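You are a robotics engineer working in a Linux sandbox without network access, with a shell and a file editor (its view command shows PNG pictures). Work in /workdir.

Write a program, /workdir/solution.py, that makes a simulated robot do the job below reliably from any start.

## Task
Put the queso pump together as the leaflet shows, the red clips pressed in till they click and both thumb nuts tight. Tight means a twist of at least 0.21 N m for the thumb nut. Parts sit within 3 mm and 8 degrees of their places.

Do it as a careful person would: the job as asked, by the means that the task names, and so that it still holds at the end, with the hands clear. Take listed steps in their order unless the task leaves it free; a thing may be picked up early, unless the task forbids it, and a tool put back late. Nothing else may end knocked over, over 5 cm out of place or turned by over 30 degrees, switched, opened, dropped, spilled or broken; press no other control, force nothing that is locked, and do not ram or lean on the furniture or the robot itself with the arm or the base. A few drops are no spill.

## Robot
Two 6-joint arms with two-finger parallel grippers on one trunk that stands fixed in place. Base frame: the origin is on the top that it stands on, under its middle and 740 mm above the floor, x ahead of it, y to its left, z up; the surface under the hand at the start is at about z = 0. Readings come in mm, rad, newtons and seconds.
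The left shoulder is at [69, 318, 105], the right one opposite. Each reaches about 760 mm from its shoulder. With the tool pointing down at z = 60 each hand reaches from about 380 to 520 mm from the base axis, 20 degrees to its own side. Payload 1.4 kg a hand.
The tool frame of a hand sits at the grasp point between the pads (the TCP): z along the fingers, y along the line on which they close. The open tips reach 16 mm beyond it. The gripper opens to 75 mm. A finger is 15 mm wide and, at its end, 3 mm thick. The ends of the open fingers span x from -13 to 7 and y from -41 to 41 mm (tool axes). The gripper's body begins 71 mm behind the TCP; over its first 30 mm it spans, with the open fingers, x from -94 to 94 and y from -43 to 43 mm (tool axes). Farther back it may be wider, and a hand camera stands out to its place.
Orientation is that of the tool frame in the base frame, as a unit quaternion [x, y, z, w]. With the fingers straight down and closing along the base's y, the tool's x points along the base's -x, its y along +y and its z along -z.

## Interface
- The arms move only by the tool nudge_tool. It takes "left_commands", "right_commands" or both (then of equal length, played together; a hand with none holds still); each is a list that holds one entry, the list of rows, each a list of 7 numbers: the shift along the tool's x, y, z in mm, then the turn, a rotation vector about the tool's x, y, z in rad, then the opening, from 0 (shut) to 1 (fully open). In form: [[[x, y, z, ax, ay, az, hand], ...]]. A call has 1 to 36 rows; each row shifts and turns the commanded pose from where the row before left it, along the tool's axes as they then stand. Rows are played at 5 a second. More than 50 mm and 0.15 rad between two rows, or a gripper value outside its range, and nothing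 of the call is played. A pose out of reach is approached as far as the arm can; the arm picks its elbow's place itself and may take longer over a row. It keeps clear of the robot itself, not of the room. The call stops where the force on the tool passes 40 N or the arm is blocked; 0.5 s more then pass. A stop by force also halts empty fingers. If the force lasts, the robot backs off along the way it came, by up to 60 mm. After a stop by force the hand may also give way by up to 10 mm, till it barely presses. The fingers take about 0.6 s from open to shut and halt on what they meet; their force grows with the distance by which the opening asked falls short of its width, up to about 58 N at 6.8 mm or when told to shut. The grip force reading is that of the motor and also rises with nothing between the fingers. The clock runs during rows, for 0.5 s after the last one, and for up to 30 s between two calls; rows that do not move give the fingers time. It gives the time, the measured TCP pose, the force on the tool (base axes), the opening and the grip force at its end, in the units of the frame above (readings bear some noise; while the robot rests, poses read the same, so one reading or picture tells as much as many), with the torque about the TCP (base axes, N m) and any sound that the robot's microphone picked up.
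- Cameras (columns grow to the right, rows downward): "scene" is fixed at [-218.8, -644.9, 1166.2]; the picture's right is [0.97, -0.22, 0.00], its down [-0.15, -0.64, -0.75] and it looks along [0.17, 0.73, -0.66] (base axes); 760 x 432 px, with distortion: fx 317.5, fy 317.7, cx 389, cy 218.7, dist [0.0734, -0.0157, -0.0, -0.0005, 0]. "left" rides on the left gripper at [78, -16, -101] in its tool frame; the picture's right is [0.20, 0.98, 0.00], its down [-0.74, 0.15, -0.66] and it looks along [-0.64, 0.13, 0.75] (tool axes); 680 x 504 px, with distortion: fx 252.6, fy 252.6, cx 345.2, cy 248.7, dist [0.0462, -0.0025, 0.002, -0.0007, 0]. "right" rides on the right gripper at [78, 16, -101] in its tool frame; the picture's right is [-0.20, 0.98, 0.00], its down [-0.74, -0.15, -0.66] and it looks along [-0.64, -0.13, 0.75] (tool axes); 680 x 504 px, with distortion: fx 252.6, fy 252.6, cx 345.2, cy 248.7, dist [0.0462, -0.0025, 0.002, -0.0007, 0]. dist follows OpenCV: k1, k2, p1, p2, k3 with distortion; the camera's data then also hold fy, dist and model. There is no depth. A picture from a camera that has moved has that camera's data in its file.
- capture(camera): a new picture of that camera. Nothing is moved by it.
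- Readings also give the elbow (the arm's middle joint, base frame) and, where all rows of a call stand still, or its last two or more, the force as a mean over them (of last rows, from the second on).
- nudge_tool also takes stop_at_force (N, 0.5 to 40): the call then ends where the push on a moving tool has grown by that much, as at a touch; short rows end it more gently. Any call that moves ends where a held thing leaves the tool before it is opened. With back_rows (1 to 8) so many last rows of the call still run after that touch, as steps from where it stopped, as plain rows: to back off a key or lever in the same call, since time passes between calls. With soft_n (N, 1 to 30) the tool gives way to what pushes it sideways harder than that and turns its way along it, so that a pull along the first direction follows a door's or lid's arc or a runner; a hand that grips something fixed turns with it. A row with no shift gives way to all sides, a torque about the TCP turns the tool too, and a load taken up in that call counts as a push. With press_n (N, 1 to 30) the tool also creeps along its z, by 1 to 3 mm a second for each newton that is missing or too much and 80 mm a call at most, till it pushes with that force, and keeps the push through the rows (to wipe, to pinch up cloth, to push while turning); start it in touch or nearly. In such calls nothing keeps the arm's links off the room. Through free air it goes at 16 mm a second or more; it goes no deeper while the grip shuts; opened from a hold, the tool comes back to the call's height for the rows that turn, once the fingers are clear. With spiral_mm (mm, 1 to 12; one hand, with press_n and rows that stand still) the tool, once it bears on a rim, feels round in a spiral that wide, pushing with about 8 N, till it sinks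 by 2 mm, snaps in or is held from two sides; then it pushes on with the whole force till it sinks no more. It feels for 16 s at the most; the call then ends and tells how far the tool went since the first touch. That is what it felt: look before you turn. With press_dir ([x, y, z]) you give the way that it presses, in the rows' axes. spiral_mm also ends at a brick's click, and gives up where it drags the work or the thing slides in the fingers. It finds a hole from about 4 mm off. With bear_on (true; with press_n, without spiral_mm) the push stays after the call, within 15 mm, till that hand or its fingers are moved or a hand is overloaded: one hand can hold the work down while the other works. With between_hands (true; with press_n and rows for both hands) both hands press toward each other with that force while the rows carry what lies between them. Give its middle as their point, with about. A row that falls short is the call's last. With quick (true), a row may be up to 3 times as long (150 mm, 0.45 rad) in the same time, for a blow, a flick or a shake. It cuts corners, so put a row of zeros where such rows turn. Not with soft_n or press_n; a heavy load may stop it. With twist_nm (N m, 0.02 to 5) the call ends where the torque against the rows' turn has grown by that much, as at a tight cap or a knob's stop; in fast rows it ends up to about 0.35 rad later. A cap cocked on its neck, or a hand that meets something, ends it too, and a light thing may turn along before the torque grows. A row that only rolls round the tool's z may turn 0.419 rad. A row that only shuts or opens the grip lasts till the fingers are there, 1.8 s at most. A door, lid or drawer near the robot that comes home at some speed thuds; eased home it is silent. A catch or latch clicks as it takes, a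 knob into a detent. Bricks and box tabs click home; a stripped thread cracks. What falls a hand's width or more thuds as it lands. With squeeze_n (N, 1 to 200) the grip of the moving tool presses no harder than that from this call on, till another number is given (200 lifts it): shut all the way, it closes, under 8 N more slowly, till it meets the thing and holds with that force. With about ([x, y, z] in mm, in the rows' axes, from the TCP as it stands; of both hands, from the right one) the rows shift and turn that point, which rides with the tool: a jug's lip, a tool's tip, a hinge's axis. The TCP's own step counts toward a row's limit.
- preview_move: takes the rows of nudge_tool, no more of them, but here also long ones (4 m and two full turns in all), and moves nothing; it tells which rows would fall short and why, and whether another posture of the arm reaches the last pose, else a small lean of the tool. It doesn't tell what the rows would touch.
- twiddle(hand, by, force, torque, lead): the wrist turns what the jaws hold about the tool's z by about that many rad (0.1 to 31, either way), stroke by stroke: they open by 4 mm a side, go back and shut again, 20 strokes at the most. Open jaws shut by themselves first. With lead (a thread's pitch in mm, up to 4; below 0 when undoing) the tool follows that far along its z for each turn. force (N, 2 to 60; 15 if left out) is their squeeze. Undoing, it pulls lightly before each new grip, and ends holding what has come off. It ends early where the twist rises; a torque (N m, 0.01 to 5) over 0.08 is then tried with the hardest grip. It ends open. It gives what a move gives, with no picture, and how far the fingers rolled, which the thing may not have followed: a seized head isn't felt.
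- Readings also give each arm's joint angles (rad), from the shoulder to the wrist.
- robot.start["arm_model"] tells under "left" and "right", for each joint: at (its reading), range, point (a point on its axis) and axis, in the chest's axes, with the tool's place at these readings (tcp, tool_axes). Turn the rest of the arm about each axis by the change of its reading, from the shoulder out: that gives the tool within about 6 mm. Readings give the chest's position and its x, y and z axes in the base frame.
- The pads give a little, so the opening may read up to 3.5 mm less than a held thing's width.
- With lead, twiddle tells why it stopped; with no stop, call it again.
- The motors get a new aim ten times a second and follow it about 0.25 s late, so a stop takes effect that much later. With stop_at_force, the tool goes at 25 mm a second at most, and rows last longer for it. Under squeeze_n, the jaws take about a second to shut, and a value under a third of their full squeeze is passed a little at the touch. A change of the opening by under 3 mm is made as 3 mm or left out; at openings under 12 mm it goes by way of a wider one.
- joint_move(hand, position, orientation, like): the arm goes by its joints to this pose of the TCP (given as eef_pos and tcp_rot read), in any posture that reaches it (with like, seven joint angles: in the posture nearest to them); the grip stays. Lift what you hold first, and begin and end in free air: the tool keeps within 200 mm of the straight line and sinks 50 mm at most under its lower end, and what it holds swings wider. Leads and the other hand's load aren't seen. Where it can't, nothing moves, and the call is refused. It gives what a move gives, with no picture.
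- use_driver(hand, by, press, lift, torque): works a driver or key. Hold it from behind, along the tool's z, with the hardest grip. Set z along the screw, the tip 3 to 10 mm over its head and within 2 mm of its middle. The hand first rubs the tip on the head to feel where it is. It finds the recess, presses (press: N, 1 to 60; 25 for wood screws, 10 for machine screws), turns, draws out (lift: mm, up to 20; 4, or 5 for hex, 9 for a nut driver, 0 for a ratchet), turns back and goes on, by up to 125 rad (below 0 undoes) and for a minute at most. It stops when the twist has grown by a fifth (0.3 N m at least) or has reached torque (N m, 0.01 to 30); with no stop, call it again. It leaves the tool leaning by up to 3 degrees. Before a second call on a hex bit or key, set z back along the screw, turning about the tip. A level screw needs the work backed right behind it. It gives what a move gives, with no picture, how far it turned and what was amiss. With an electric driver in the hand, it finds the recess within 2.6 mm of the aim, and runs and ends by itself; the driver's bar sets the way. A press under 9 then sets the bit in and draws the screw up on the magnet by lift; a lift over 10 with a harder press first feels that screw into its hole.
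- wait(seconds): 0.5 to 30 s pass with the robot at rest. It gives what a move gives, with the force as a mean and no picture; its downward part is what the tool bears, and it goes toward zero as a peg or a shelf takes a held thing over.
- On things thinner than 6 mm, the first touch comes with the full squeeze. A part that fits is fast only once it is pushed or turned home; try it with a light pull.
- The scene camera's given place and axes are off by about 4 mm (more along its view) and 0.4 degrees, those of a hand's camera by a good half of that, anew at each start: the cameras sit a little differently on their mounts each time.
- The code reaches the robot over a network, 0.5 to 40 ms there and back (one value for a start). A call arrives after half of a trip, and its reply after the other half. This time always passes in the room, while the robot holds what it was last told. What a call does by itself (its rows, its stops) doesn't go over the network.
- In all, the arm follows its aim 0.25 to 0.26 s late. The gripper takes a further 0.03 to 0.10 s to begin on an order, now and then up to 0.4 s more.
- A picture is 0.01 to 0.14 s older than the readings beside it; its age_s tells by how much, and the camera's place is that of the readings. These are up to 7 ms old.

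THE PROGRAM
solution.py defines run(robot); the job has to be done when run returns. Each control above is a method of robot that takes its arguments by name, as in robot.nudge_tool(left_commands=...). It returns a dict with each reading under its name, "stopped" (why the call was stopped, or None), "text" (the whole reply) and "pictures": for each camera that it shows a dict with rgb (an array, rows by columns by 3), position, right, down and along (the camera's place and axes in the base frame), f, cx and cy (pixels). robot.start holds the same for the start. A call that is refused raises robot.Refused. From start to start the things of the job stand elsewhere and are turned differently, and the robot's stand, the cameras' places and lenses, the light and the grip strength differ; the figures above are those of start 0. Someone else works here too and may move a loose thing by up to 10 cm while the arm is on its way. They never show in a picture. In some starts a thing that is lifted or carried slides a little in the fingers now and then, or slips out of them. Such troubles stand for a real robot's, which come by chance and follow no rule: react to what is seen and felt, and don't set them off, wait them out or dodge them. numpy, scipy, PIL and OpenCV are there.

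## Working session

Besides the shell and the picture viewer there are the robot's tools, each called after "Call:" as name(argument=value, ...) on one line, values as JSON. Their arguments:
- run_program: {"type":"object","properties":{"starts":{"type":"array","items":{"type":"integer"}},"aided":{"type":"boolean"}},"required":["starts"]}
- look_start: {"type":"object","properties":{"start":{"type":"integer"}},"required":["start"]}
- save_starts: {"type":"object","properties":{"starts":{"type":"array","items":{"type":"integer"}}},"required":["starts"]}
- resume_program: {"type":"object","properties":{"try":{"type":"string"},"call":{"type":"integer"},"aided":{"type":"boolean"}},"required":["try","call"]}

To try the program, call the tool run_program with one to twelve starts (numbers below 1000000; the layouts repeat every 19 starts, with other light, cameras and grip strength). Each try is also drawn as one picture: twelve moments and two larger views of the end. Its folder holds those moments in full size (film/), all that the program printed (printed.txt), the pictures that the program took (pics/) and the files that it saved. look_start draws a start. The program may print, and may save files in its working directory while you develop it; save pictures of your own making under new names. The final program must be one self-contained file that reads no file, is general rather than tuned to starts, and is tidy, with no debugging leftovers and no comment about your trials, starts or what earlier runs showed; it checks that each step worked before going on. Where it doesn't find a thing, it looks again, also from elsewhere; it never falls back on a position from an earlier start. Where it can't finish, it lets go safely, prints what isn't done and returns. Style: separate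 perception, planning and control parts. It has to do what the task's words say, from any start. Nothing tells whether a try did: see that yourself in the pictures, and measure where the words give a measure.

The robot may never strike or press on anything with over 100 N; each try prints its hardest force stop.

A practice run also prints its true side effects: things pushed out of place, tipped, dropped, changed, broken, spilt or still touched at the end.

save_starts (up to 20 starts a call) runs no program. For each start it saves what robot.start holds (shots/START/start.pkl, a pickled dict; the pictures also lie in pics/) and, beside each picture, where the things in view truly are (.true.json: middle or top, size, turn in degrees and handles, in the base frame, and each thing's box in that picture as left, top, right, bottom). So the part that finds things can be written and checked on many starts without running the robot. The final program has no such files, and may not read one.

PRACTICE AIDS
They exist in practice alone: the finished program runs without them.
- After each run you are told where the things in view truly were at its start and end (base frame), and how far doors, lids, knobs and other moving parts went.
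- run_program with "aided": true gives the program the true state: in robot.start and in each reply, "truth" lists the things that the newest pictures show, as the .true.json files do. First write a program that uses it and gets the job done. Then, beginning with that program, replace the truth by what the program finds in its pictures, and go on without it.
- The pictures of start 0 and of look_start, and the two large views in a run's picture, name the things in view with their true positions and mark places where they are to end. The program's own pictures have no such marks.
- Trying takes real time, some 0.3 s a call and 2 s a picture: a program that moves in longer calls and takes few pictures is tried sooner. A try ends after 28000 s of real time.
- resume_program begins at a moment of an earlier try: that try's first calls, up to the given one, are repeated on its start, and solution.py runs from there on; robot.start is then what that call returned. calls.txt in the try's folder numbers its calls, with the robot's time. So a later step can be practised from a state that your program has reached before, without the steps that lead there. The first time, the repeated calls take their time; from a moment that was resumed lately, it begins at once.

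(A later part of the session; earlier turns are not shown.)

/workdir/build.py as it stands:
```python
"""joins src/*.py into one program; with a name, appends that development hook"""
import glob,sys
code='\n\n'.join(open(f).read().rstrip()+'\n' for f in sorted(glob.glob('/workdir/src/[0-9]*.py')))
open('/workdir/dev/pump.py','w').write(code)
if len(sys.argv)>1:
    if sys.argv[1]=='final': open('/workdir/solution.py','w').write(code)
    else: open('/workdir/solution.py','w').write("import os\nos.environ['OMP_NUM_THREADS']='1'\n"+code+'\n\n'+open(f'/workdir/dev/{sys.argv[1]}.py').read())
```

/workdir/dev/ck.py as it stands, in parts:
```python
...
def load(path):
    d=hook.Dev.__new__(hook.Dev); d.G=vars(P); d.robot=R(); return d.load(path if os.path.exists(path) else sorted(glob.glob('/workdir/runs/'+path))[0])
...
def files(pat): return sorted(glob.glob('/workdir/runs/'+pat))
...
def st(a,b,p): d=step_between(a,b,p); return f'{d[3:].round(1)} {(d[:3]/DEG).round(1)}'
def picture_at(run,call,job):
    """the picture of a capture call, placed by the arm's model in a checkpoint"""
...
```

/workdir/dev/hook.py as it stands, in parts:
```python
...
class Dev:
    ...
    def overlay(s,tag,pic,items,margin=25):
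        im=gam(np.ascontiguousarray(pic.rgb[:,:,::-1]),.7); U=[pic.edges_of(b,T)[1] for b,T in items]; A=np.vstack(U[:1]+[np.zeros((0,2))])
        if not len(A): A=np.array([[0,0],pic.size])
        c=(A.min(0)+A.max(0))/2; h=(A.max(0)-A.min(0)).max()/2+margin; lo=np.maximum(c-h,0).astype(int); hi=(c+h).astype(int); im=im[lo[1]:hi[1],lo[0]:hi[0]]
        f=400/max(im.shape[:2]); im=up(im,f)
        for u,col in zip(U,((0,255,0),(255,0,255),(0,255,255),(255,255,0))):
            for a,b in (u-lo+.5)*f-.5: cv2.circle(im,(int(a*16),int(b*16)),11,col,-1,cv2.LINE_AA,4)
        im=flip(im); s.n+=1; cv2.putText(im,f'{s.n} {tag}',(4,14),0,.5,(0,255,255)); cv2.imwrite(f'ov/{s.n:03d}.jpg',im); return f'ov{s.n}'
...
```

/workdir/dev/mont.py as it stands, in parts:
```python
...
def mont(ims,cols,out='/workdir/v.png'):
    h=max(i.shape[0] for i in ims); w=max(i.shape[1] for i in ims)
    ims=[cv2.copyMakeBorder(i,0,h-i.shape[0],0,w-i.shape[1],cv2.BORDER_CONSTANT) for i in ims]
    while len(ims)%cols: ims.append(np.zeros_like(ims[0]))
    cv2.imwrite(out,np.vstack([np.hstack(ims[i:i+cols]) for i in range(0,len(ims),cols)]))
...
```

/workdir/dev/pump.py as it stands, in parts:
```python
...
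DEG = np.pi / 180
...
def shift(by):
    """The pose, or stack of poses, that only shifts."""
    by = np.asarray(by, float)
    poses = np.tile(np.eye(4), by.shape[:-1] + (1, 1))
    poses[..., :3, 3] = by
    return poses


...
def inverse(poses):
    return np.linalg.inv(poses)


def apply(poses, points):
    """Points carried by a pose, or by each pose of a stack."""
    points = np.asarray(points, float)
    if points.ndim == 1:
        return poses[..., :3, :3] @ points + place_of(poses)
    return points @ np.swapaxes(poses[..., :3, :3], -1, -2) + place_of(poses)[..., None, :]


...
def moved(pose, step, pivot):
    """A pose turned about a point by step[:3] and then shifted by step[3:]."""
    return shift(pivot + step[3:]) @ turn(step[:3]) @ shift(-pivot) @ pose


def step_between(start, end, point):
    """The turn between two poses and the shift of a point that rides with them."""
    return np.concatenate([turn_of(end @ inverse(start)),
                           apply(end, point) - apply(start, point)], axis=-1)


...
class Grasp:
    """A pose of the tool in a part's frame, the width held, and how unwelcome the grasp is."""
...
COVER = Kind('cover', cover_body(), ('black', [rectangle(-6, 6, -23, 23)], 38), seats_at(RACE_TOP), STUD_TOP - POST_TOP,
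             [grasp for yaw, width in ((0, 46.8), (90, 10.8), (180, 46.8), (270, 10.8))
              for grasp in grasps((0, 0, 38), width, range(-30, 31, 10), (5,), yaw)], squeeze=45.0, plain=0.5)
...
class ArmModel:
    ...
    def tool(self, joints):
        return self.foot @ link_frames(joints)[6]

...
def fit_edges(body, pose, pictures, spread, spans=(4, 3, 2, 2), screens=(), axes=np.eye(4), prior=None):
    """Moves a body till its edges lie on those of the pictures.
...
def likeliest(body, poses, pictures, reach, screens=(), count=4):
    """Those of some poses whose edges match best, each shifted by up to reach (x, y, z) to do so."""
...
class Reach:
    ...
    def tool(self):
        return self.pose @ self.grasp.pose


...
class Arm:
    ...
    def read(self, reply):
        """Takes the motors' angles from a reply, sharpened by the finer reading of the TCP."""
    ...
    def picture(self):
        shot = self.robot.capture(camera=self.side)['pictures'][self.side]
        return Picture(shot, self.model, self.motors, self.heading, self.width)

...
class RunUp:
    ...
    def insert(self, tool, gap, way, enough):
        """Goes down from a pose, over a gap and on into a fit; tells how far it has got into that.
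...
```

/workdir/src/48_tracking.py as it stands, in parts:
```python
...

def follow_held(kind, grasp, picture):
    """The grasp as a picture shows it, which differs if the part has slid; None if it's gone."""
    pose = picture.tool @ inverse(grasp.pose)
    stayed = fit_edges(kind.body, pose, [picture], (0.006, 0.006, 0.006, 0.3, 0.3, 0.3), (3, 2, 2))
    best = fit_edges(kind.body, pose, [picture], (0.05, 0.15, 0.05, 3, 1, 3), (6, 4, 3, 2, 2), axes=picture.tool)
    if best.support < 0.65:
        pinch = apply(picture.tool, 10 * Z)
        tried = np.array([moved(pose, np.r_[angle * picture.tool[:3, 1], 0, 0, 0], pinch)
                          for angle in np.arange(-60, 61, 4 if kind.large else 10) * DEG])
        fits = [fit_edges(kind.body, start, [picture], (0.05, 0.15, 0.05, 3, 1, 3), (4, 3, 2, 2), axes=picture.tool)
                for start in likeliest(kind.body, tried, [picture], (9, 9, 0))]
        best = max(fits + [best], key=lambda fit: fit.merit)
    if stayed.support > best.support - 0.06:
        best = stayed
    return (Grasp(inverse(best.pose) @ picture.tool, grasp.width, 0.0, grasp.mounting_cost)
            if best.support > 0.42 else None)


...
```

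```bash
cd /workdir; cat runs/036_start275/printed.txt | cut -c1-900; echo; grep -n "rotor" runs/036_start275/log.txt | grep -v "outright" | cut -c1-200 | head -30; grep "follow_held\|first_held" runs/036_start275/log.txt | sed -n 4,16p | cut -c1-200
```

```text
sim 1654s real 3563s cpu 141s calls 827; [86] rotor: it does not show between the fingers | [88] rotor: it does not show between the fingers | [90] rotor: it does not show between the fingers | [128] roller: it is not where it was | [505] cover: it sticks 4 mm above its seat | [535] cover: it sticks 5 mm above its seat | [563] cover: it sticks 5 mm above its seat | [827] done: the pump is together and both nuts are tight

6:[41 71s] housing [328.5 348.3  12.1] -0.2 parts [('tube', [415.0, 571.0, 19.0]), ('cover', [393.0, 44.0, 36.0]), ('retainer', [284.0, 580.0, 21.0]), ('rotor', [451.0, 384.0, 28.0]), ('bush', [173.0,
37:[76 146s] choose rotor left cost 1.7 seat 0 w 48/60 at [448. 381.  43.] lean 20
38:[78 151s]  follow_part rotor True 0.74/867 0.74/864 [448.8 385.3  29.3] tilt 0 ov10
39:[78 151s] choose rotor left cost 1.5 seat 0 w 48/60 at [446. 382.  44.] lean 20
43:[86 161s] !! rotor: it does not show between the fingers
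45:[88 162s] !! rotor: it does not show between the fingers
47:[90 163s] !! rotor: it does not show between the fingers
50:[96 174s] choose rotor left cost 1.2 seat 0 w 48/62 at [291. 496.  44.] lean 10
52:[99 179s]  follow_part rotor True 0.79/818 0.79/819 [287.9 499.6  28.6] tilt 0 ov16
53:[99 179s] choose rotor left cost 1.0 seat 0 w 48/62 at [290. 498.  44.] lean 10
72:[126 222s]  at seat rotor 0.76 [ 0.4 -0.3 -0.1] [0.3 0.4 0.1]deg ['ov21', 'ov22']
73:[126 222s] DONE rotor
[56 115s]  follow_held 0.77/316 0.77/316 [ 0.  0. -0.] [ 0.  -0.1 -0. ]deg w 35.1 ov5
[59 119s]  follow_held 0.78/316 0.78/315 [-0.   0.1  0. ] [ 0.1 -0.  -0. ]deg w 35.1 ov6
[62 123s]  follow_held 0.77/316 0.78/316 [-0.  -0.1  0. ] [-0. -0.  0.]deg w 35.1 ov7
[84 159s]  first_held 0.74/878 [ 1.9  0.2 -1.5] [ 0.3 -0.1  0.3]deg w 46.8 ov11
[86 161s]  follow_held 0.19/986 0.26/985 None w 46.5 ov12
[88 162s]  follow_held 0.22/983 0.20/1001 None w 46.5 ov13
[90 163s]  follow_held 0.22/957 0.19/696 None w 46.5 ov14
[93 168s]  follow_held 0.27/1036 0.30/1002 None w 46.5 ov15
[103 184s]  first_held 0.73/869 [ 0.6  0.2 -1.9] [-0.4  0.1 -0.7]deg w 46.8 ov17
[105 186s]  follow_held 0.72/867 0.72/867 [0. 0. 0.] [ 0.1  0.1 -0.3]deg w 46.8 ov18
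[110 198s]  follow_held 0.75/871 0.75/871 [-0.   0.  -0.2] [ 0.1 -0.1 -0. ]deg w 46.8 ov19
[113 202s]  follow_held 0.75/871 0.75/871 [ 0.  0. -0.] [0.1 0.1 0.1]deg w 46.8 ov20
[145 260s]  first_held 0.73/125 [-2.9  0.5  1. ] [-0.7 -1.5 -0. ]deg w 17.7 ov28
```

```bash
cd /workdir; cat > dev/t_x.py <<'E'
import sys; sys.path.insert(0,'/workdir/dev')
from mont import *
r='/workdir/runs/'+sys.argv[1]+'/'
o=[cv2.imread(r+f'ov/{int(n):03d}.jpg') for n in sys.argv[2:]]
mont(o,min(4,len(o)),'/workdir/v.png')
E
cp dev/t_x.py dev/o.py; python3 dev/o.py 036_start275 10 11 12 16; sed -n 39,52p runs/036_start275/log.txt | cut -c1-200;  awk -F'[][ ]' '$2>=485 && $2<=600' runs/036_start275/log.txt | grep -v "outright\|  run " | cut -c1-200 | head -70
```

```text
[78 151s] choose rotor left cost 1.5 seat 0 w 48/60 at [446. 382.  44.] lean 20
[82 158s]  land miss [-0.4  2.  -0.4]
[84 159s]  first_held 0.74/878 [ 1.9  0.2 -1.5] [ 0.3 -0.1  0.3]deg w 46.8 ov11
[86 161s]  follow_held 0.19/986 0.26/985 None w 46.5 ov12
[86 161s] !! rotor: it does not show between the fingers
[88 162s]  follow_held 0.22/983 0.20/1001 None w 46.5 ov13
[88 162s] !! rotor: it does not show between the fingers
[90 163s]  follow_held 0.22/957 0.19/696 None w 46.5 ov14
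[90 163s] !! rotor: it does not show between the fingers
[91 164s] places 75 left cost 3.9 seat None w 48/62 at [288. 496.  42.] lean 20
[93 168s]  follow_held 0.27/1036 0.30/1002 None w 46.5 ov15
[96 174s] choose rotor left cost 1.2 seat 0 w 48/62 at [291. 496.  44.] lean 10
[97 175s]   outright after 16 moved [0.3 0.2 0.4] heading [-0.6 -1.  -0.9  0.5 -0.3 -0.9]
[99 179s]  follow_part rotor True 0.79/818 0.79/819 [287.9 499.6  28.6] tilt 0 ov16
[488 876s]  follow_held 0.34/1276 0.24/1289 [0.9 0.5 2.1] [-4.   0.   0.7]deg w 11.7 ov122
[488 876s]   housing 0.82/150 [0. 0. 0.] [ 0. -0. -0.]deg
[491 881s]  follow_held 0.32/1273 0.40/1288 [ 0.4  0.1 -0.5] [-0.4 -0.2 -0.1]deg w 11.7 ov123
[491 881s]   housing 0.84/247 [0. 0. 0.] [ 0. -0. -0.]deg
[494 885s]  follow_held 0.52/1283 0.50/1351 [-0.1 -0.   0.2] [ 0.3 -0.3 -0. ]deg w 11.7 ov124
[494 885s]   housing 0.82/420 [0. 0. 0.] [ 0. -0. -0.]deg
[497 890s]  follow_held 0.51/1285 0.55/1343 [ 0.1 -0.   0.3] [ 0.3  0.2 -0. ]deg w 11.7 ov125
[497 890s]   housing 0.81/334 [0. 0. 0.] [ 0. -0. -0.]deg
[501 901s]   wiggle (3,) [327.9 345.  140.5] F [2.3 0.7 5.9]
[503 907s]   wiggle (3,) [328.1 345.1 139.6] F [-0.4  2.1  7.4]
[504 912s]   wiggle (5,) [328.1 345.  139.2] F [-2.5  1.7  6.3]
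[505 916s]   wiggle (7,) [328.2 345.3 138.9] F [-2.4  1.1  6.1]
[505 916s] !! cover: it sticks 4 mm above its seat
[508 919s]  follow_held 0.50/1290 0.21/1254 [-0.3  0.3 -1.2] [-1.1 -0.3  0.3]deg w 11.7 ov126
[508 919s] places 3 left cost 0.4 seat 0 w 11/25 at [327. 345. 134.] lean 11
[513 925s]  follow_held 0.53/1308 0.20/1279 [-0.1 -0.  -0.4] [-0.1  0.   0. ]deg w 11.7 ov127
[513 925s]   housing 0.83/391 [0. 0. 0.] [ 0. -0. -0.]deg
[516 929s]  follow_held 0.54/1341 0.40/1308 [-0.2  0.1 -0.5] [-0.2 -0.1 -0.1]deg w 11.7 ov128
[516 929s]   housing 0.80/372 [0. 0. 0.] [ 0. -0. -0.]deg
[519 934s]  follow_held 0.56/1296 0.41/1334 [-0.1 -0.1  0.2] [ 0.2 -0.2 -0.1]deg w 11.7 ov129
[519 934s]   housing 0.82/449 [0. 0. 0.] [ 0. -0. -0.]deg
[522 938s]  follow_held 0.42/1321 0.40/1337 [ 0.2 -0.3  2.7] [ 1.9  0.4 -0.2]deg w 11.7 ov130
[522 938s]   housing 0.80/465 [0. 0. 0.] [ 0. -0. -0.]deg
[525 948s]   wiggle (3,) [327.9 343.8 152.8] F [-0.7  1.4  2.2]
[526 953s]   wiggle (5,) [326.6 343.5 145.5] F [ 0.5  0.6 -1.7]
[528 958s]   wiggle (3,) [327.  343.6 143.6] F [-0.1  1.9  3.3]
[529 963s]   wiggle (5,) [326.6 343.5 143. ] F [-1.2  0.8 -0.4]
[530 967s]   wiggle (7,) [326.5 344.3 142. ] F [-2.6  0.  -1.7]
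[532 973s]   wiggle (3,) [326.6 345.1 141. ] F [0.1 2.5 3.7]
[533 977s]   wiggle (5,) [326.5 345.1 140.2] F [-1.3  1.3  1.5]
[534 982s]   wiggle (7,) [326.6 344.7 140.6] F [-1.7  1.3  0.3]
[535 983s] !! cover: it sticks 5 mm above its seat
[538 986s]  follow_held 0.64/1318 0.66/1324 [-0.3  0.2 -0.1] [-0.2 -0.5 -0.2]deg w 11.7 ov131
[538 986s] places 3 left cost 0.4 seat 0 w 11/25 at [328. 345. 136.] lean 10
[543 992s]  follow_held 0.68/1323 0.68/1323 [ 0.   0.  -0.4] [-0.2  0.1  0.1]deg w 11.7 ov132
[543 992s]   housing 0.82/387 [0. 0. 0.] [ 0. -0. -0.]deg
[546 996s]  follow_held 0.65/1321 0.66/1325 [-0.  -0.  -0.6] [-0.5 -0.1  0.1]deg w 11.7 ov133
[546 996s]   housing 0.83/386 [0. 0. 0.] [ 0. -0. -0.]deg
[549 1001s]  follow_held 0.67/1322 0.67/1322 [-0.  -0.   0.1] [ 0.1 -0.  -0. ]deg w 11.7 ov134
[549 1001s]   housing 0.79/363 [0. 0. 0.] [ 0. -0. -0.]deg
[552 1005s]  follow_held 0.62/1335 0.25/1252 [-0.  -0.1  0.4] [ 0.4 -0.1 -0. ]deg w 11.7 ov135
[552 1005s]   housing 0.81/419 [0. 0. 0.] [ 0. -0. -0.]deg
[556 1016s]   wiggle (3,) [326.8 345.  141.7] F [-0.1  0.6  0.9]
[557 1021s]   wiggle (5,) [326.6 345.3 141.3] F [-2.1  0.5  1.8]
[558 1025s]   wiggle (7,) [326.4 344.7 141.2] F [-1.2  1.1  0.5]
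[560 1031s]   wiggle (3,) [326.9 345.1 140.1] F [0.8 0.9 5. ]
[561 1035s]   wiggle (5,) [326.9 345.4 140.1] F [-2.2  0.2  3. ]
[562 1040s]   wiggle (7,) [326.7 345.1 140.2] F [-1.3  1.7  2. ]
[563 1041s] !! cover: it sticks 5 mm above its seat
[565 1044s] places 75 left cost 3.5 seat None w 11/25 at [206.  89.  61.] lean 9
[568 1050s]  follow_held 0.50/1303 0.20/1259 [-0.2  0.4  0.5] [-0.4 -1.6  0.2]deg w 11.7 ov136
[571 1056s] choose cover left cost 0.8 seat 0 w 47/61 at [209.  91.  61.] lean 10
[573 1060s]  follow_part cover True 0.72/1528 0.73/1528 [209.7  85.3  35.7] tilt 0 ov137
[573 1060s] choose cover left cost 0.5 seat 0 w 47/61 at [210.  88.  61.] lean 10
[575 1064s]  land miss [-0.5 -0.4  0.5]
[577 1065s]  first_held 0.59/1775 [ 0.4  0.1 -0.9] [-0.2  0.1 -0.4]deg w 47.6 ov138
[579 1066s]  follow_held 0.55/1628 0.55/1859 [-0.   0.  -0.1] [ 0. -0.  0.]deg w 47.6 ov139
[579 1066s] places 3 left cost 0.3 seat 0 w 47/61 at [326. 348. 134.] lean 10
[583 1076s]  follow_held 0.68/1775 0.68/1775 [0.1 0.  0.1] [0.1 0.1 0. ]deg w 47.6 ov140
[583 1076s]   housing 0.88/604 [-0.2  0.8  0.6] [-0.1 -0.   0.1]deg
[586 1080s]  follow_held 0.67/1775 0.67/1790 [-0.  0. -0.] [ 0. -0.  0.]deg w 47.6 ov141
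[586 1080s]   housing 0.87/594 [0.1 0.1 0.5] [-0.  0. -0.]deg
[589 1084s]  follow_held 0.68/1814 0.69/1775 [ 0. -0.  0.] [-0. -0.  0.]deg w 47.6 ov142
[589 1084s]   housing 0.92/559 [-0.1  0.3  0.5] [0.1 0.1 0.2]deg
[592 1088s]  follow_held 0.69/1814 0.69/1818 [-0.  0. -0.] [0. 0. 0.]deg w 47.6 ov143
[592 1088s]   housing 0.90/567 [0.1 0.1 0.5] [ 0. -0.  0.]deg
```

View /workdir/v.png

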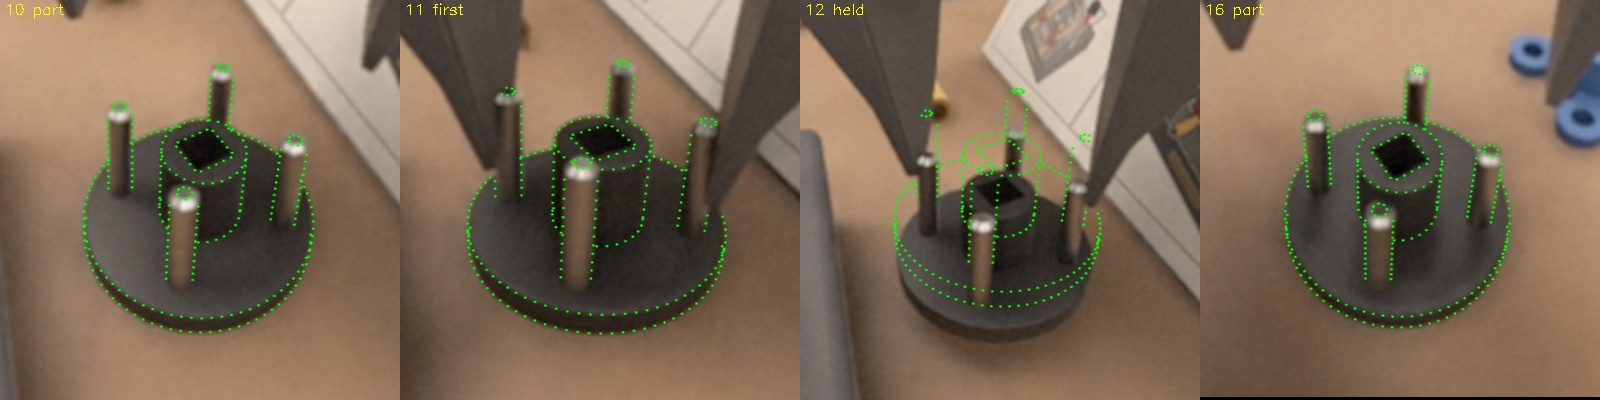

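```bash
cd /workdir; python3 dev/o.py 036_start275 120 121 122 124 130 131 135 140;  awk -F'[][ ]' '$2>=470 && $2<=487' runs/036_start275/log.txt | grep -v "outright\|  run " | cut -c1-200 | head -70
```

```text
[472 849s]   housing 0.90/1853 [ 0.2 -0.   0.4] [-0.1 -0.1  0. ]deg
[472 849s]   housing 0.85/1438 [-0.1 -0.1  0.6] [-0.  -0.1  0.1]deg
[472 849s]  at seat clip 0.71 [ 0.4 -0.2 -2. ] [0.8 0.3 0.3]deg ['ov117', 'ov118']
[472 849s] DONE clip
[472 849s] choose cover left cost 1.1 seat 0 w 11/25 at [393.  47.  61.] lean 10
[474 852s]  follow_part cover True 0.81/1073 0.81/1070 [393.7  43.4  36.2] tilt 0 ov119
[474 852s] choose cover left cost 0.9 seat 0 w 11/25 at [394.  46.  62.] lean 10
[480 862s]  land miss [ 0.7  0.9 -1.5]
[482 863s]  first_held 0.81/1326 [-1.5  0.4 -2. ] [-0.4 -0.3 -0. ]deg w 11.7 ov120
[484 864s]  follow_held 0.79/1310 0.79/1310 [ 0.  -0.1  0. ] [0.1 0.1 0.1]deg w 11.7 ov121
[484 864s] places 3 left cost 0.5 seat 0 w 11/25 at [328. 344. 133.] lean 10
```

View /workdir/v.png

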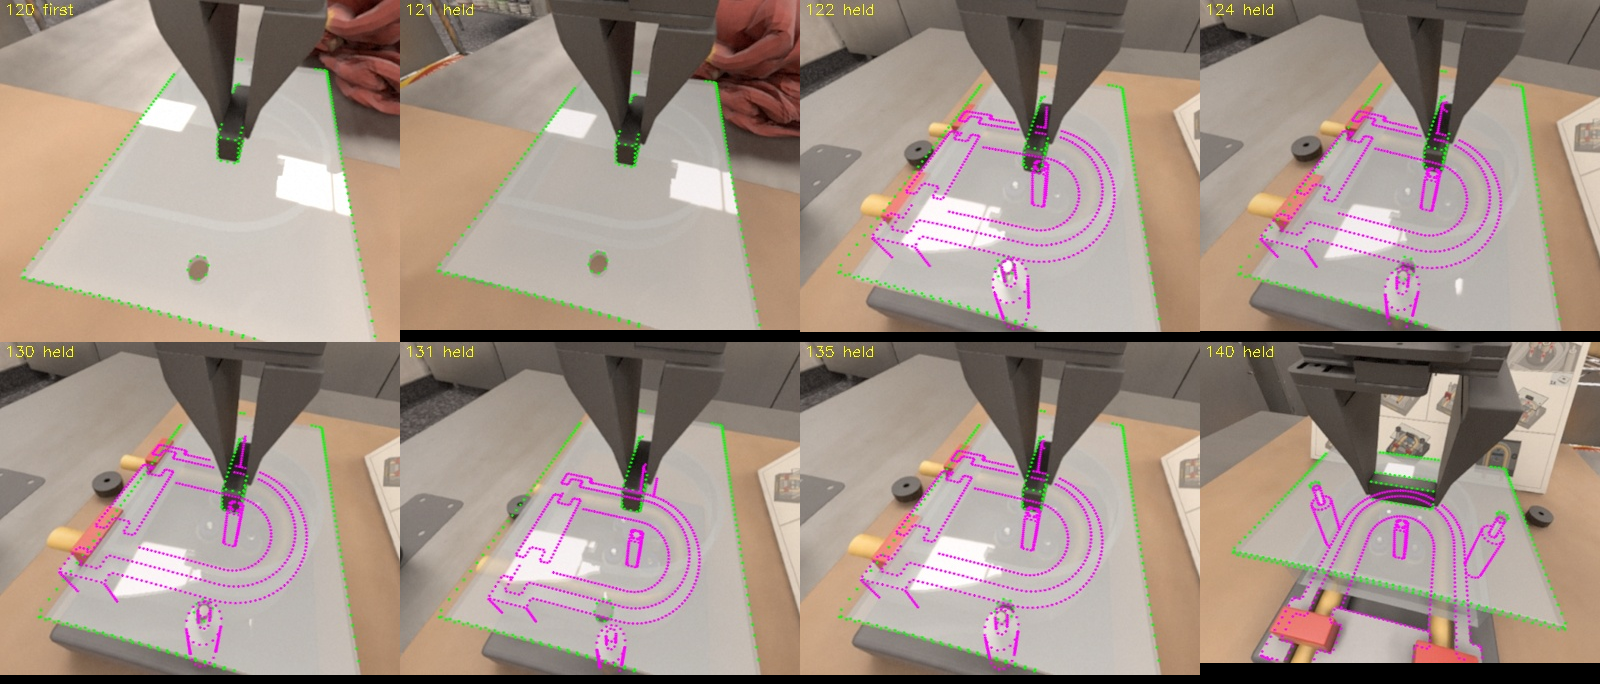

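```bash
cd /workdir; cp -r src src_bak_036; python3 - <<'E'
import re
p='/workdir/src/48_tracking.py'; s=open(p).read()
old=s[s.index("        pinch = apply(picture.tool, 10 * Z)"):s.index("        fits = [fit_edges(kind.body, start, [picture], (0.05, 0.15")]
new='''        pinch, (_, closing, along) = apply(picture.tool, 10 * Z), picture.tool[:3, :3].T
        tried = np.array([moved(pose, np.r_[angle * closing, slide * along], pinch) for slide in (0, 4, 8, 12)
                          for angle in np.arange(-60, 61, 3 if kind.large else 10) * DEG])
'''
s=s.replace(old,new); open(p,'w').write(s)
E
python3 build.py; cat > dev/t_x.py <<'E'
import sys; sys.path.insert(0,'/workdir/dev')
from ck import *
d=hook.Dev.__new__(hook.Dev); d.n=900; os.makedirs('ov',exist_ok=True)
o=[]
for ck,calls in (('picked_rotor',(86,88)),('picked_cover',(484,488,491,522))):
    job=load(files('036_start275/*'+ck+'*')[0]); held=job.crew.held
    for c in calls:
        pic=picture_at('036_start275',c,job); pic.opening=held.grasp.width
        t=time.time(); g=follow_held(held.kind,held.grasp,pic)
        if g is None: print(c,None); continue
        pose=pic.tool@inverse(g.pose); f=fit_edges(held.kind.body,pose,[pic],(.003,)*3+(.2,)*3,(2,))
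        print(c,round(f.support,2),st(inverse(held.grasp.pose),inverse(g.pose),held.kind.body.middle),round(time.time()-t,2))
        o.append(cv2.imread('ov/'+d.overlay('',pic,[(held.kind.body,pose)])[2:]+'.jpg'))
mont(o,4)
E
cd /tmp && OMP_NUM_THREADS=1 python3 /workdir/dev/t_x.py
```

```text
86 0.75 [ 3.9  0.1 13. ] [-0.1 -1.   0.7] 0.14
88 0.75 [ 3.9  0.1 13. ] [-0.1 -1.   0.6] 0.13
484 0.79 [ 0. -0.  0.] [0.1 0.  0.1] 0.02
488 0.49 [1.  0.4 2.1] [-3.9  0.1  0.8] 0.28
491 0.48 [ 3.8 -0.3  7. ] [-0.3  0.3  0.3] 0.24
522 0.59 [0.5 0.2 5. ] [-1.3 -0.3  0.4] 0.24
```

```bash
cd /workdir; cat > dev/t_y.py <<'E'
import sys; sys.path.insert(0,'/workdir/dev')
from ck import *
job=load(files('036_start275/*picked_cover*')[0]); held=job.crew.held
for c in (488,491,494,522,549):
    pic=picture_at('036_start275',c,job); pic.opening=held.grasp.width
    pose=pic.tool@inverse(held.grasp.pose)
    r=[]
    for s in np.arange(0,13,1.5):
        f=fit_edges(COVER.body,shift(-s*Z)@pose,[pic],(.012,.03,.012,1,.5,1),(4,3,2,2),axes=pic.tool)
        r.append(f)
    print(c,[round(f.support,2) for f in r]); f=max(r,key=lambda f:f.support)
    print('    ',st(inverse(held.grasp.pose),inverse(pic.tool)@f.pose,COVER.body.middle))
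E
cd /tmp && OMP_NUM_THREADS=1 python3 /workdir/dev/t_y.py
```

```text
488 [np.float64(0.3), np.float64(0.51), np.float64(0.53), np.float64(0.67), np.float64(0.67), np.float64(0.8), np.float64(0.8), np.float64(0.71), np.float64(0.71)]
     [ 1.7 -0.1  7.3] [0.2 0.3 0.2]
491 [np.float64(0.27), np.float64(0.45), np.float64(0.51), np.float64(0.67), np.float64(0.68), np.float64(0.81), np.float64(0.71), np.float64(0.59), np.float64(0.59)]
     [ 1.6 -0.1  7.2] [0.2 0.2 0.2]
494 [np.float64(0.27), np.float64(0.26), np.float64(0.51), np.float64(0.62), np.float64(0.66), np.float64(0.82), np.float64(0.69), np.float64(0.7), np.float64(0.55)]
     [ 1.7 -0.1  7.4] [0.3 0.5 0.3]
522 [np.float64(0.32), np.float64(0.6), np.float64(0.59), np.float64(0.72), np.float64(0.81), np.float64(0.81), np.float64(0.7), np.float64(0.56), np.float64(0.56)]
     [1.2 0.1 6. ] [-0.5  0.   0.3]
549 [np.float64(0.32), np.float64(0.65), np.float64(0.8), np.float64(0.8), np.float64(0.8), np.float64(0.8), np.float64(0.55), np.float64(0.55), np.float64(0.55)]
     [0.8 0.2 5.6] [-0.7 -0.6  0.2]
```

```bash
cd /workdir; python3 - <<'E'
p='/workdir/src/48_tracking.py'; s=open(p).read()
old=s[s.index("def follow_held"):s.index("    if stayed.support > best.support - 0.06")]
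new='''def follow_held(kind, grasp, picture):
    """The grasp as a picture shows it, which differs if the part has slid or swung; None if it's gone."""
    def fitted(start, spread, spans=(4, 3, 2, 2)):
        return fit_edges(kind.body, start, [picture], spread, spans, axes=picture.tool)

    pose, freely = picture.tool @ inverse(grasp.pose), (0.05, 0.15, 0.05, 3, 1, 3)
    stayed = fitted(pose, (0.006, 0.006, 0.006, 0.3, 0.3, 0.3), (3, 2, 2))
    best = fitted(pose, freely, (6, 4, 3, 2, 2))
    if stayed.support < 0.65:
        pinch = apply(picture.tool, 10 * Z)
        swung = np.array([moved(pose, np.r_[angle * picture.tool[:3, 1], 0, 0, 0], pinch)
                          for angle in np.arange(-60, 61, 4 if kind.large else 10) * DEG])
        fits = [fitted(start, freely) for start in likeliest(kind.body, swung, [picture], (9, 9, 0))]
        fits += [fitted(shift(-fall * Z) @ pose, (0.012, 0.03, 0.012, 1.5, 0.5, 1.5)) for fall in range(2, 18, 2)]
        best = max(fits + [best], key=lambda fit: fit.merit)
'''
s=s.replace(old,new); open(p,'w').write(s)
E
python3 build.py; cd /tmp && OMP_NUM_THREADS=1 python3 /workdir/dev/t_x.py; cd /workdir; cat > dev/t_y.py <<'E'
import sys,re; sys.path.insert(0,'/workdir/dev')
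from ck import *
src=open('/workdir/src_bak_036/48_tracking.py').read(); ns=dict(vars(P)); exec(src,ns); old=ns['follow_held']
n=0
for run in sorted(os.listdir('/workdir/runs')):
    if run[:3] not in sys.argv[1:] or not os.path.exists(f'/workdir/runs/{run}/log.txt'): continue
    calls=[int(m) for m in re.findall(r'\[(\d+) \d+s\]  follow_held',open(f'/workdir/runs/{run}/log.txt').read())]
    cks=files(run+'/*picked*'); at=[int(f.split('ck_')[1][:4]) for f in cks]+[9999]
    for f,a,b in zip(cks,at,at[1:]):
        job=load(f); held=job.crew.held
        if not held: continue
        g0=g1=held.grasp
        for c in [c for c in calls if a<=c<b][:5]:
            try: pic=picture_at(run,c,job)
            except Exception as e: break
            pic.opening=held.grasp.width; n+=1
            r0,r1=old(held.kind,g0,pic),follow_held(held.kind,g1,pic)
            sup=lambda g: round(fit_edges(held.kind.body,pic.tool@inverse(g.pose),[pic],(.003,)*3+(.2,)*3,(2,)).support,2) if g else None
            if (r0 is None)!=(r1 is None) or r0 and norm(step_between(inverse(r0.pose),inverse(r1.pose),held.kind.body.middle)*(30,30,30,1,1,1))>1:
                print(run,c,held.kind.name,'old',sup(r0),'new',sup(r1),st(inverse(held.grasp.pose),inverse(r0.pose),held.kind.body.middle) if r0 else None,'->',st(inverse(held.grasp.pose),inverse(r1.pose),held.kind.body.middle) if r1 else None,flush=True)
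            g0,g1=r0 or g0,r1 or g1
print(n)
E
(OMP_NUM_THREADS=1 timeout 560 python3 dev/t_y.py 034 035 > /tmp/a.txt 2>&1 & OMP_NUM_THREADS=1 timeout 560 python3 dev/t_y.py 036 032 > /tmp/b.txt 2>&1; wait); cat /tmp/a.txt /tmp/b.txt | cut -c1-170
```

```text
86 0.75 [ 3.9  0.1 13. ] [-0.  -1.   0.6] 0.17
88 0.75 [ 3.9  0.  13. ] [-0.1 -0.9  0.6] 0.16
484 0.79 [ 0. -0.  0.] [0.1 0.  0.1] 0.02
488 0.8 [ 1.7 -0.1  7.3] [0.2 0.3 0.2] 0.21
491 0.81 [ 1.6 -0.1  7.2] [0.2 0.2 0.2] 0.22
522 0.82 [1.2 0.1 5.9] [-0.5  0.   0.3] 0.26
034_start239 251 roller old 0.57 new 0.71 [ 0.1 -0.2  0.1] [0.  0.5 0. ] -> [-1.5  0.3  3.7] [ 0.  -1.1 -0. ]
034_start239 255 roller old 0.84 new 0.85 [-0.5  0.   2. ] [-0.5 -0.7 -0. ] -> [-1.5  0.3  3.6] [-0.1 -0.6 -0. ]
034_start239 258 roller old 0.81 new 0.82 [-0.6  0.   2. ] [-0.5 -0.7 -0. ] -> [-1.4  0.3  3.6] [-0.2 -0.4 -0. ]
034_start239 266 roller old 0.8 new 0.82 [-0.7 -0.1  2.1] [-0.3 -0.8 -0. ] -> [-1.5  0.2  3.5] [-0.  -0.6 -0. ]
034_start239 271 roller old 0.83 new 0.86 [-0.7  0.2  2.3] [-0.5 -0.9 -0. ] -> [-1.5  0.3  3.6] [-0.2 -0.6 -0. ]
034_start241 471 clip old 0.78 new 0.79 [-4.2  0.5  4.9] [-2.2 -3.3 -0.8] -> [-1.4  0.2  1.3] [-0.2  2.6  0.1]
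034_start265 136 roller old 0.7 new 0.76 [-2.7  0.5  3.1] [ 0.7  0.7 -0.1] -> [-2.2  0.4  2.5] [ 0.  -2.2 -0. ]
034_start265 140 roller old 0.74 new 0.88 [-2.6  0.6  3. ] [ 0.6  0.9 -0.1] -> [-2.1  0.5  2.5] [-0.1 -2.2  0. ]
034_start265 143 roller old 0.76 new 0.87 [-2.6  0.6  3. ] [ 0.6  1.  -0.1] -> [-2.1  0.5  2.5] [-0.2 -2.1  0. ]
035_start239 433 clip old 0.74 new 0.97 [-2.   0.3  3.6] [-1.   1.5 -0.6] -> [-0.6  0.1 10.3] [-0.1 18.7  0.1]
035_start239 435 clip old 0.85 new 0.93 [-1.7  0.   3.3] [-1.1  1.7 -0.6] -> [-0.2 -0.3 10.1] [-0.1 19.   0.1]
035_start239 491 cover old 0.54 new 0.64 [ 0.1 -0.1  0.2] [-0.2  0.4 -0. ] -> [ 1.3  0.8 -0.3] [0.7 0.  0.1]
035_start239 494 cover old 0.55 new 0.63 [ 0.1 -0.1  0.1] [-0.1  0.5 -0. ] -> [ 1.3  0.8 -0.4] [0.8 0.1 0.1]
035_start239 497 cover old 0.54 new 0.65 [ 0.1 -0.1  0.2] [-0.2  0.5 -0. ] -> [ 1.3  0.8 -0.4] [0.8 0.  0.1]
035_start242 217 roller old 0.75 new 0.78 [-1.1  0.3  2.1] [ 0.1  1.1 -0. ] -> [-0.7  0.2  1.6] [-1.1 -3.1  0.2]
035_start242 222 roller old 0.64 new 0.7 [-0.9  0.3  2. ] [-0.1  1.2  0. ] -> [-0.5  0.2  1.6] [-1.1 -2.9  0.2]
035_start242 225 roller old 0.61 new 0.67 [-0.8  0.4  1.9] [-0.2  1.3  0. ] -> [-0.4  0.3  1.5] [-1.1 -2.8  0.2]
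035_start242 228 roller old 0.62 new 0.68 [-0.8  0.3  1.7] [-0.2  1.2  0. ] -> [-0.4  0.2  1.5] [-1.1 -2.7  0.2]
035_start242 231 roller old 0.64 new 0.7 [-0.7  0.3  1.6] [-0.2  1.2  0. ] -> [-0.4  0.2  1.5] [-1.2 -2.6  0.2]
1080
032_start231 408 clip old 0.75 new 0.84 [-1.7  0.3  4.9] [ 0.3  3.  -0.1] -> [-0.5  0.2  3.7] [-0.4 -2.2 -0.4]
032_start231 412 clip old 0.69 new 0.85 [-0.1 -0.1  5.5] [0.5 5.4 0.1] -> [-0.1  0.   7.9] [-0.8 -3.2 -0.7]
032_start231 415 clip old 0.76 new 0.89 [-2.1  0.3 10.2] [0.8 3.2 0.7] -> [-0.2  0.   7.9] [-0.9 -3.2 -0.5]
032_start231 418 clip old 0.76 new 0.89 [-2.1  0.3 10.3] [0.9 3.  0.6] -> [-0.2  0.   8. ] [-0.8 -3.2 -0.4]
032_start233 322 roller old 0.7 new 0.68 [-2.4 -0.6  2.9] [ 1.6  2.2 -0.3] -> [-1.9 -0.7  2.4] [ 0.2 -1.8 -0. ]
032_start233 325 roller old 0.69 new 0.66 [-2.4 -0.6  2.9] [ 1.6  2.3 -0.3] -> [-2.  -0.8  2.4] [ 0.2 -1.8 -0. ]
032_start233 328 roller old 0.66 new 0.63 [-2.6 -0.6  3. ] [ 1.7  2.1 -0.4] -> [-2.1 -0.8  2.5] [ 0.3 -1.8 -0. ]
032_start233 331 roller old 0.7 new 0.66 [-2.7 -0.6  3.1] [ 1.9  1.9 -0.4] -> [-2.1 -0.8  2.6] [ 0.4 -2.  -0.1]
032_start235 308 roller old 0.67 new 0.67 [-2.3 -0.8  3. ] [-0.1  0.4  0. ] -> [-2.  -0.5  2.5] [ 1.2 -1.5 -0.2]
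032_start235 313 roller old 0.82 new 0.79 [-0.9 -0.3  0.8] [ 1.1 -1.9 -0.1] -> [-1.8 -0.6  2.3] [ 1.2 -1.5 -0.2]
032_start235 316 roller old 0.81 new 0.78 [-0.8 -0.3  0.7] [ 1.  -1.8 -0.1] -> [-1.6 -0.5  2.1] [ 1.  -1.3 -0.2]
032_start235 319 roller old 0.82 new 0.8 [-0.8 -0.3  0.6] [ 1.  -1.8 -0.1] -> [-1.5 -0.4  1.8] [ 1.  -1.3 -0.1]
032_start235 561 clip old 0.68 new 0.64 [ 2.1  0.7 -2.4] [-1.8  3.6  0.1] -> [ 3.9  1.2 -2.8] [-0.9  7.2  0.2]
032_start235 567 clip old 0.62 new 0.66 [ 5.9  0.8 -7. ] [-1.3  5.1  4.1] -> [ 7.5  0.8 -3. ] [-2.4 17.5  4.9]
032_start235 575 clip old 0.62 new 0.57 [ 6.1  0.4 -7. ] [-0.9  5.3  3.9] -> [13.6 -0.2 -8.2] [ 1.7 51.8  7.6]
032_start244 374 roller old 0.7 new 0.86 [ 5.4 -1.3 -5.8] [-0.4 -7.1  0.3] -> [ 2.3 -0.3  2.8] [ 0.3  9.3 -0.3]
032_start249 536 cover old 0.59 new 0.8 [ 0.7 -0.4  2.9] [ 0.9  1.2 -1. ] -> [1.2 0.  4.2] [ 0.3 -0.  -0.1]
036_start271 532 clip old 0.73 new 0.82 [0.1 0.1 2.7] [-0.1 -2.8 -0.3] -> [ 0.8 -0.1  3.4] [ 0.6 10.5  0.2]
036_start274 210 roller old 0.67 new 0.82 [-1.5  0.2  3.5] [ 0.9  2.3 -0. ] -> [-0.2  0.   1.9] [ 1.1 -1.7 -0.1]
036_start275 86 rotor old None new 0.75 None -> [ 3.9  0.1 13. ] [-0.  -1.   0.6]
036_start275 88 rotor old None new 0.74 None -> [ 3.9  0.1 13. ] [-0.1 -1.   0.6]
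036_start275 90 rotor old None new 0.74 None -> [ 3.9  0.1 13. ] [-0.1 -1.   0.7]
036_start275 93 rotor old None new 0.75 None -> [ 3.7  0.1 13.1] [-0.  -1.   0.4]
036_start275 306 tube old 0.79 new 0.9 [-1.5  0.2  3.9] [-0.2  3.  -0.2] -> [0.1 0.4 3.8] [ 0.1  2.8 -0.3]
036_start275 309 tube old 0.87 new 0.88 [-0.4 -0.1  3.3] [-1.8  2.9 -0.1] -> [0.1 0.3 3.9] [ 0.1  2.9 -0.2]
036_start275 312 tube old 0.86 new 0.89 [-0.4 -0.1  3.2] [-1.8  2.9 -0.1] -> [0.2 0.3 3.9] [ 0.2  3.1 -0.1]
036_start275 488 cover old 0.49 new 0.8 [1.  0.4 2.1] [-3.9  0.1  0.8] -> [ 1.7 -0.2  7.3] [-0.   0.2  0.2]
036_start275 491 cover old 0.6 new 0.81 [1.4 0.5 1.5] [-4.3 -0.2  0.7] -> [ 1.6 -0.2  7.3] [0.2 0.2 0.2]
036_start275 494 cover old 0.56 new 0.82 [1.3 0.5 1.8] [-4.  -0.4  0.6] -> [ 1.7 -0.1  7.4] [0.3 0.5 0.2]
036_start275 497 cover old 0.61 new 0.81 [1.4 0.5 2.2] [-3.7 -0.1  0.6] -> [ 1.8 -0.1  7.3] [0.2 0.6 0.2]
036_start276 117 roller old 0.69 new 0.79 [-1.2  0.5  1.6] [-0.3 -3.5  0. ] -> [-0.4  0.2  0.6] [-0.4 -7.   0. ]
036_start277 129 roller old 0.65 new 0.71 [-0.1  0.1  0.2] [-0.1 -0.1  0. ] -> [-0.9  0.2  1.2] [ 0.1  4.1 -0. ]
036_start277 133 roller old 0.79 new 0.67 [-0.   0.1  0.2] [-0.2  0.3  0. ] -> [-0.7  0.2  1. ] [ 0.1  4.5 -0. ]
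036_start277 136 roller old 0.79 new 0.67 [-0.   0.1  0.3] [-0.4  0.6  0.1] -> [-0.6  0.2  1. ] [ 0.1  4.8 -0. ]
036_start277 139 roller old 0.77 new 0.78 [-0.1  0.1  0.4] [-0.5  0.7  0.1] -> [-0.6  0.2  1.3] [-0.4  1.3  0.1]
036_start277 304 clip old 0.51 new 0.81 [10.3 -1.5 -4.5] [-0.4 53.2 -2.4] -> [ 0.2 -0.4 19. ] [-0.8 -0.3 -0.2]
036_start278 281 roller old 0.75 new 0.72 [-1.9 -1.   3.3] [2.8 3.4 2.1] -> [-4.  -0.9  4.6] [ 1.1 -1.6  0.8]
036_start278 284 roller old 0.9 new 0.92 [-2.  -1.2  3.2] [2.9 3.6 2.2] -> [-2.3 -1.6  3.2] [4.9 2.2 3.7]
036_start280 216 roller old 0.81 new 0.84 [-4.2  0.9  4.6] [ 0.8 -1.8  1. ] -> [-0.6  1.4  4.6] [-4.1 19.5 -3.6]
036_start280 218 roller old 0.89 new 0.88 [-1.6  0.5  1.6] [0.2 0.2 0.4] -> [-0.3  1.5  4.9] [-4.1 19.5 -3.5]
036_start280 314 tube old 0.7 new 0.82 [ 0.9 -1.4 -4.8] [ 0.7 -3.4  0.9] -> [0.8 1.  6. ] [-0.8  3.3 -0.3]
036_start280 317 tube old 0.7 new 0.8 [ 0.8 -1.5 -4.4] [ 1.4 -3.2  1.1] -> [0.8 1.  6.1] [-0.8  3.3 -0.3]
036_start280 320 tube old 0.87 new 0.79 [1.2 0.2 3.5] [ 1.3  2.9 -0.2] -> [0.7 1.  6.1] [-0.9  3.2 -0.3]
036_start280 323 tube old 0.86 new 0.82 [1.2 0.1 3.6] [ 1.3  2.9 -0.1] -> [0.6 1.  6.1] [-1.   3.  -0.1]
036_start280 352 clip old 0.7 new 0.81 [-2.6  0.3  5.1] [1.5 1.2 0.7] -> [-0.8  0.   2.9] [ 0.1 -3.9  0. ]
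036_start280 355 clip old 0.75 new 0.88 [-2.5  0.3  5.1] [1.5 1.2 0.8] -> [-0.8 -0.   2.9] [-0.  -3.8  0.2]
036_start280 358 clip old 0.77 new 0.89 [-2.5  0.3  5.1] [1.2 1.1 0.8] -> [-0.8 -0.   2.9] [-0.2 -3.9  0.3]
036_start280 361 clip old 0.78 new 0.89 [-2.5  0.3  5.1] [1.1 1.1 0.9] -> [-0.8 -0.   2.9] [-0.3 -3.8  0.4]
1192
```

```bash
cd /workdir; python3 - <<'E'
p='/workdir/src/48_tracking.py'; s=open(p).read()
old=s[s.index("    stayed = fitted(pose"):s.index("    return (Grasp(inverse(best.pose) @ picture.tool, grasp.width")]
new='''    best = fitted(pose, (0.006, 0.006, 0.006, 0.3, 0.3, 0.3), (3, 2, 2))
    slid, swung = [fitted(pose, freely, (6, 4, 3, 2, 2))], []
    if best.support < 0.65:
        slid += [fitted(shift(-fall * Z) @ pose, (0.012, 0.03, 0.012, 1.5, 0.5, 1.5)) for fall in range(2, 18, 2)]
        turned = np.array([moved(pose, np.r_[angle * picture.tool[:3, 1], 0, 0, 0], apply(picture.tool, 10 * Z))
                           for angle in np.arange(-60, 61, 4 if kind.large else 10) * DEG])
        swung = [fitted(start, freely) for start in likeliest(kind.body, turned, [picture], (9, 9, 0))]
    for rivals in (slid, swung):
        rival = max(rivals, key=lambda fit: fit.merit, default=best)
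        if rival.support > best.support + 0.06:
            best = rival
'''
s=s.replace(old,new); open(p,'w').write(s)
E
python3 build.py; sed -n '/^def follow_held/,/^def first_held/p' src/48_tracking.py; (OMP_NUM_THREADS=1 timeout 560 python3 dev/t_y.py 034 035 > /tmp/a.txt 2>&1 & OMP_NUM_THREADS=1 timeout 560 python3 dev/t_y.py 036 032 > /tmp/b.txt 2>&1; wait); cat /tmp/a.txt /tmp/b.txt | awk '{k=$1$3; if(k!=p)print; p=k}' | cut -c1-170
```

```text
def follow_held(kind, grasp, picture):
    """The grasp as a picture shows it, which differs if the part has slid or swung; None if it's gone."""
    def fitted(start, spread, spans=(4, 3, 2, 2)):
        return fit_edges(kind.body, start, [picture], spread, spans, axes=picture.tool)

    pose, freely = picture.tool @ inverse(grasp.pose), (0.05, 0.15, 0.05, 3, 1, 3)
    best = fitted(pose, (0.006, 0.006, 0.006, 0.3, 0.3, 0.3), (3, 2, 2))
    slid, swung = [fitted(pose, freely, (6, 4, 3, 2, 2))], []
    if best.support < 0.65:
        slid += [fitted(shift(-fall * Z) @ pose, (0.012, 0.03, 0.012, 1.5, 0.5, 1.5)) for fall in range(2, 18, 2)]
        turned = np.array([moved(pose, np.r_[angle * picture.tool[:3, 1], 0, 0, 0], apply(picture.tool, 10 * Z))
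                           for angle in np.arange(-60, 61, 4 if kind.large else 10) * DEG])
        swung = [fitted(start, freely) for start in likeliest(kind.body, turned, [picture], (9, 9, 0))]
    for rivals in (slid, swung):
        rival = max(rivals, key=lambda fit: fit.merit, default=best)
        if rival.support > best.support + 0.06:
            best = rival
    return (Grasp(inverse(best.pose) @ picture.tool, grasp.width, 0.0, grasp.mounting_cost)
            if best.support > 0.42 else None)


def first_held(reach, kind, picture):
034_start239 251 roller old 0.57 new 0.71 [ 0.1 -0.2  0.1] [0.  0.5 0. ] -> [-1.5  0.3  3.7] [ 0.  -1.1 -0. ]
034_start265 136 roller old 0.7 new 0.76 [-2.7  0.5  3.1] [ 0.7  0.7 -0.1] -> [-2.2  0.4  2.5] [ 0.  -2.2 -0. ]
035_start239 433 clip old 0.74 new 0.97 [-2.   0.3  3.6] [-1.   1.5 -0.6] -> [-0.6  0.1 10.3] [-0.1 18.7  0.1]
035_start239 491 cover old 0.54 new 0.64 [ 0.1 -0.1  0.2] [-0.2  0.4 -0. ] -> [ 1.3  0.8 -0.3] [0.7 0.  0.1]
035_start242 217 roller old 0.75 new 0.77 [-1.1  0.3  2.1] [ 0.1  1.1 -0. ] -> [-0.6  0.1  1.5] [-0.8 -2.9  0.1]
1080
032_start231 408 clip old 0.75 new 0.84 [-1.7  0.3  4.9] [ 0.3  3.  -0.1] -> [-0.5  0.2  3.7] [-0.4 -2.2 -0.4]
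032_start233 322 roller old 0.7 new 0.68 [-2.4 -0.6  2.9] [ 1.6  2.2 -0.3] -> [-1.9 -0.7  2.4] [ 0.2 -1.8 -0. ]
032_start233 493 clip old 0.59 new 0.55 [-2.8 -0.5  0.9] [ 3.4 -0.7  1. ] -> [-0.1  0.3 -1.6] [ 0.6  3.  -0.8]
032_start235 308 roller old 0.67 new 0.66 [-2.3 -0.8  3. ] [-0.1  0.4  0. ] -> [-1.8 -0.5  2.3] [ 0.6 -1.3 -0.1]
032_start244 374 roller old 0.7 new 0.86 [ 5.4 -1.3 -5.8] [-0.4 -7.1  0.3] -> [ 2.3 -0.3  2.8] [ 0.3  9.3 -0.3]
032_start249 536 cover old 0.59 new 0.8 [ 0.7 -0.4  2.9] [ 0.9  1.2 -1. ] -> [1.2 0.  4.2] [ 0.3 -0.  -0.1]
036_start271 532 clip old 0.73 new 0.82 [0.1 0.1 2.7] [-0.1 -2.8 -0.3] -> [ 0.8 -0.1  3.4] [ 0.6 10.5  0.2]
036_start274 210 roller old 0.67 new 0.81 [-1.5  0.2  3.5] [ 0.9  2.3 -0. ] -> [-0.3  0.   1.9] [ 0.9 -1.6  0. ]
036_start275 86 rotor old None new 0.75 None -> [ 3.9  0.1 13. ] [-0.  -1.   0.6]
036_start275 306 tube old 0.79 new 0.9 [-1.5  0.2  3.9] [-0.2  3.  -0.2] -> [0.1 0.4 3.8] [ 0.1  2.8 -0.3]
036_start275 488 cover old 0.49 new 0.8 [1.  0.4 2.1] [-3.9  0.1  0.8] -> [ 1.7 -0.2  7.3] [-0.   0.2  0.2]
036_start276 117 roller old 0.69 new 0.79 [-1.2  0.5  1.6] [-0.3 -3.5  0. ] -> [-0.4  0.2  0.6] [-0.4 -7.   0. ]
036_start277 129 roller old 0.65 new 0.71 [-0.1  0.1  0.2] [-0.1 -0.1  0. ] -> [-0.9  0.2  1.2] [ 0.1  4.1 -0. ]
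036_start277 304 clip old 0.51 new 0.81 [10.3 -1.5 -4.5] [-0.4 53.2 -2.4] -> [ 0.2 -0.4 19. ] [-0.8 -0.3 -0.2]
036_start280 314 tube old 0.7 new 0.8 [ 0.9 -1.4 -4.8] [ 0.7 -3.4  0.9] -> [0.9 0.4 4.7] [0.2 2.4 0.3]
036_start280 352 clip old 0.7 new 0.81 [-2.6  0.3  5.1] [1.5 1.2 0.7] -> [-0.8  0.   2.9] [ 0.1 -3.9  0. ]
1192
```

```bash
cd /workdir; cat runs/036_start273/printed.txt | cut -c1-700; grep -n "onh\|on housing\|search_on" runs/036_start273/log.txt | cut -c1-220; ls runs/036_start273/ | grep onh; sed -n 60,75p dev/watch.py
```

```text
sim 913s real 1228s cpu 147s calls 442; [306] retainer: TEST DROP | [441] the retainer is nowhere in view | [442] not done: retainer, tube, clip, cover, nut
198:[317 595s] on housing retainer None ['ov61', 'ov62']
207:[383 737s] on housing retainer None ['ov63', 'ov64']
ck_0317_onh_retainer.pkl
ck_0383_onh_retainer.pkl
    if count==1 and site.surveyed and s.job and not s.pictures or count==1 and s.robot.n>130: s.hunted=(kind,[p for p,_ in mosaic.views],copy(site),list(site.parts))
    n=len(site.parts); sp(kind,count,mosaic,site)
    if len(site.parts)==n and getattr(s,'hunted',None) and 3<len(s.hunted[1])<10: s.save(s.hunted,'miss_'+kind.name)
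G['search_parts']=search
def on_soh(r,kind,pictures,site):
    s.say('on housing',kind.name,r and (round(r.support,2),apply(r.pose,kind.body.middle).round(),round(tilt_of(r.pose)/DEG)),[s.overlay('onh',p,[(kind.body,r.pose)] if r else [(HOUSING,site.housing)]) for p in pictures[:2]])
    s.save((kind,pictures,site),'onh_'+kind.name)
s.wrap('search_on_housing',on_soh)
```

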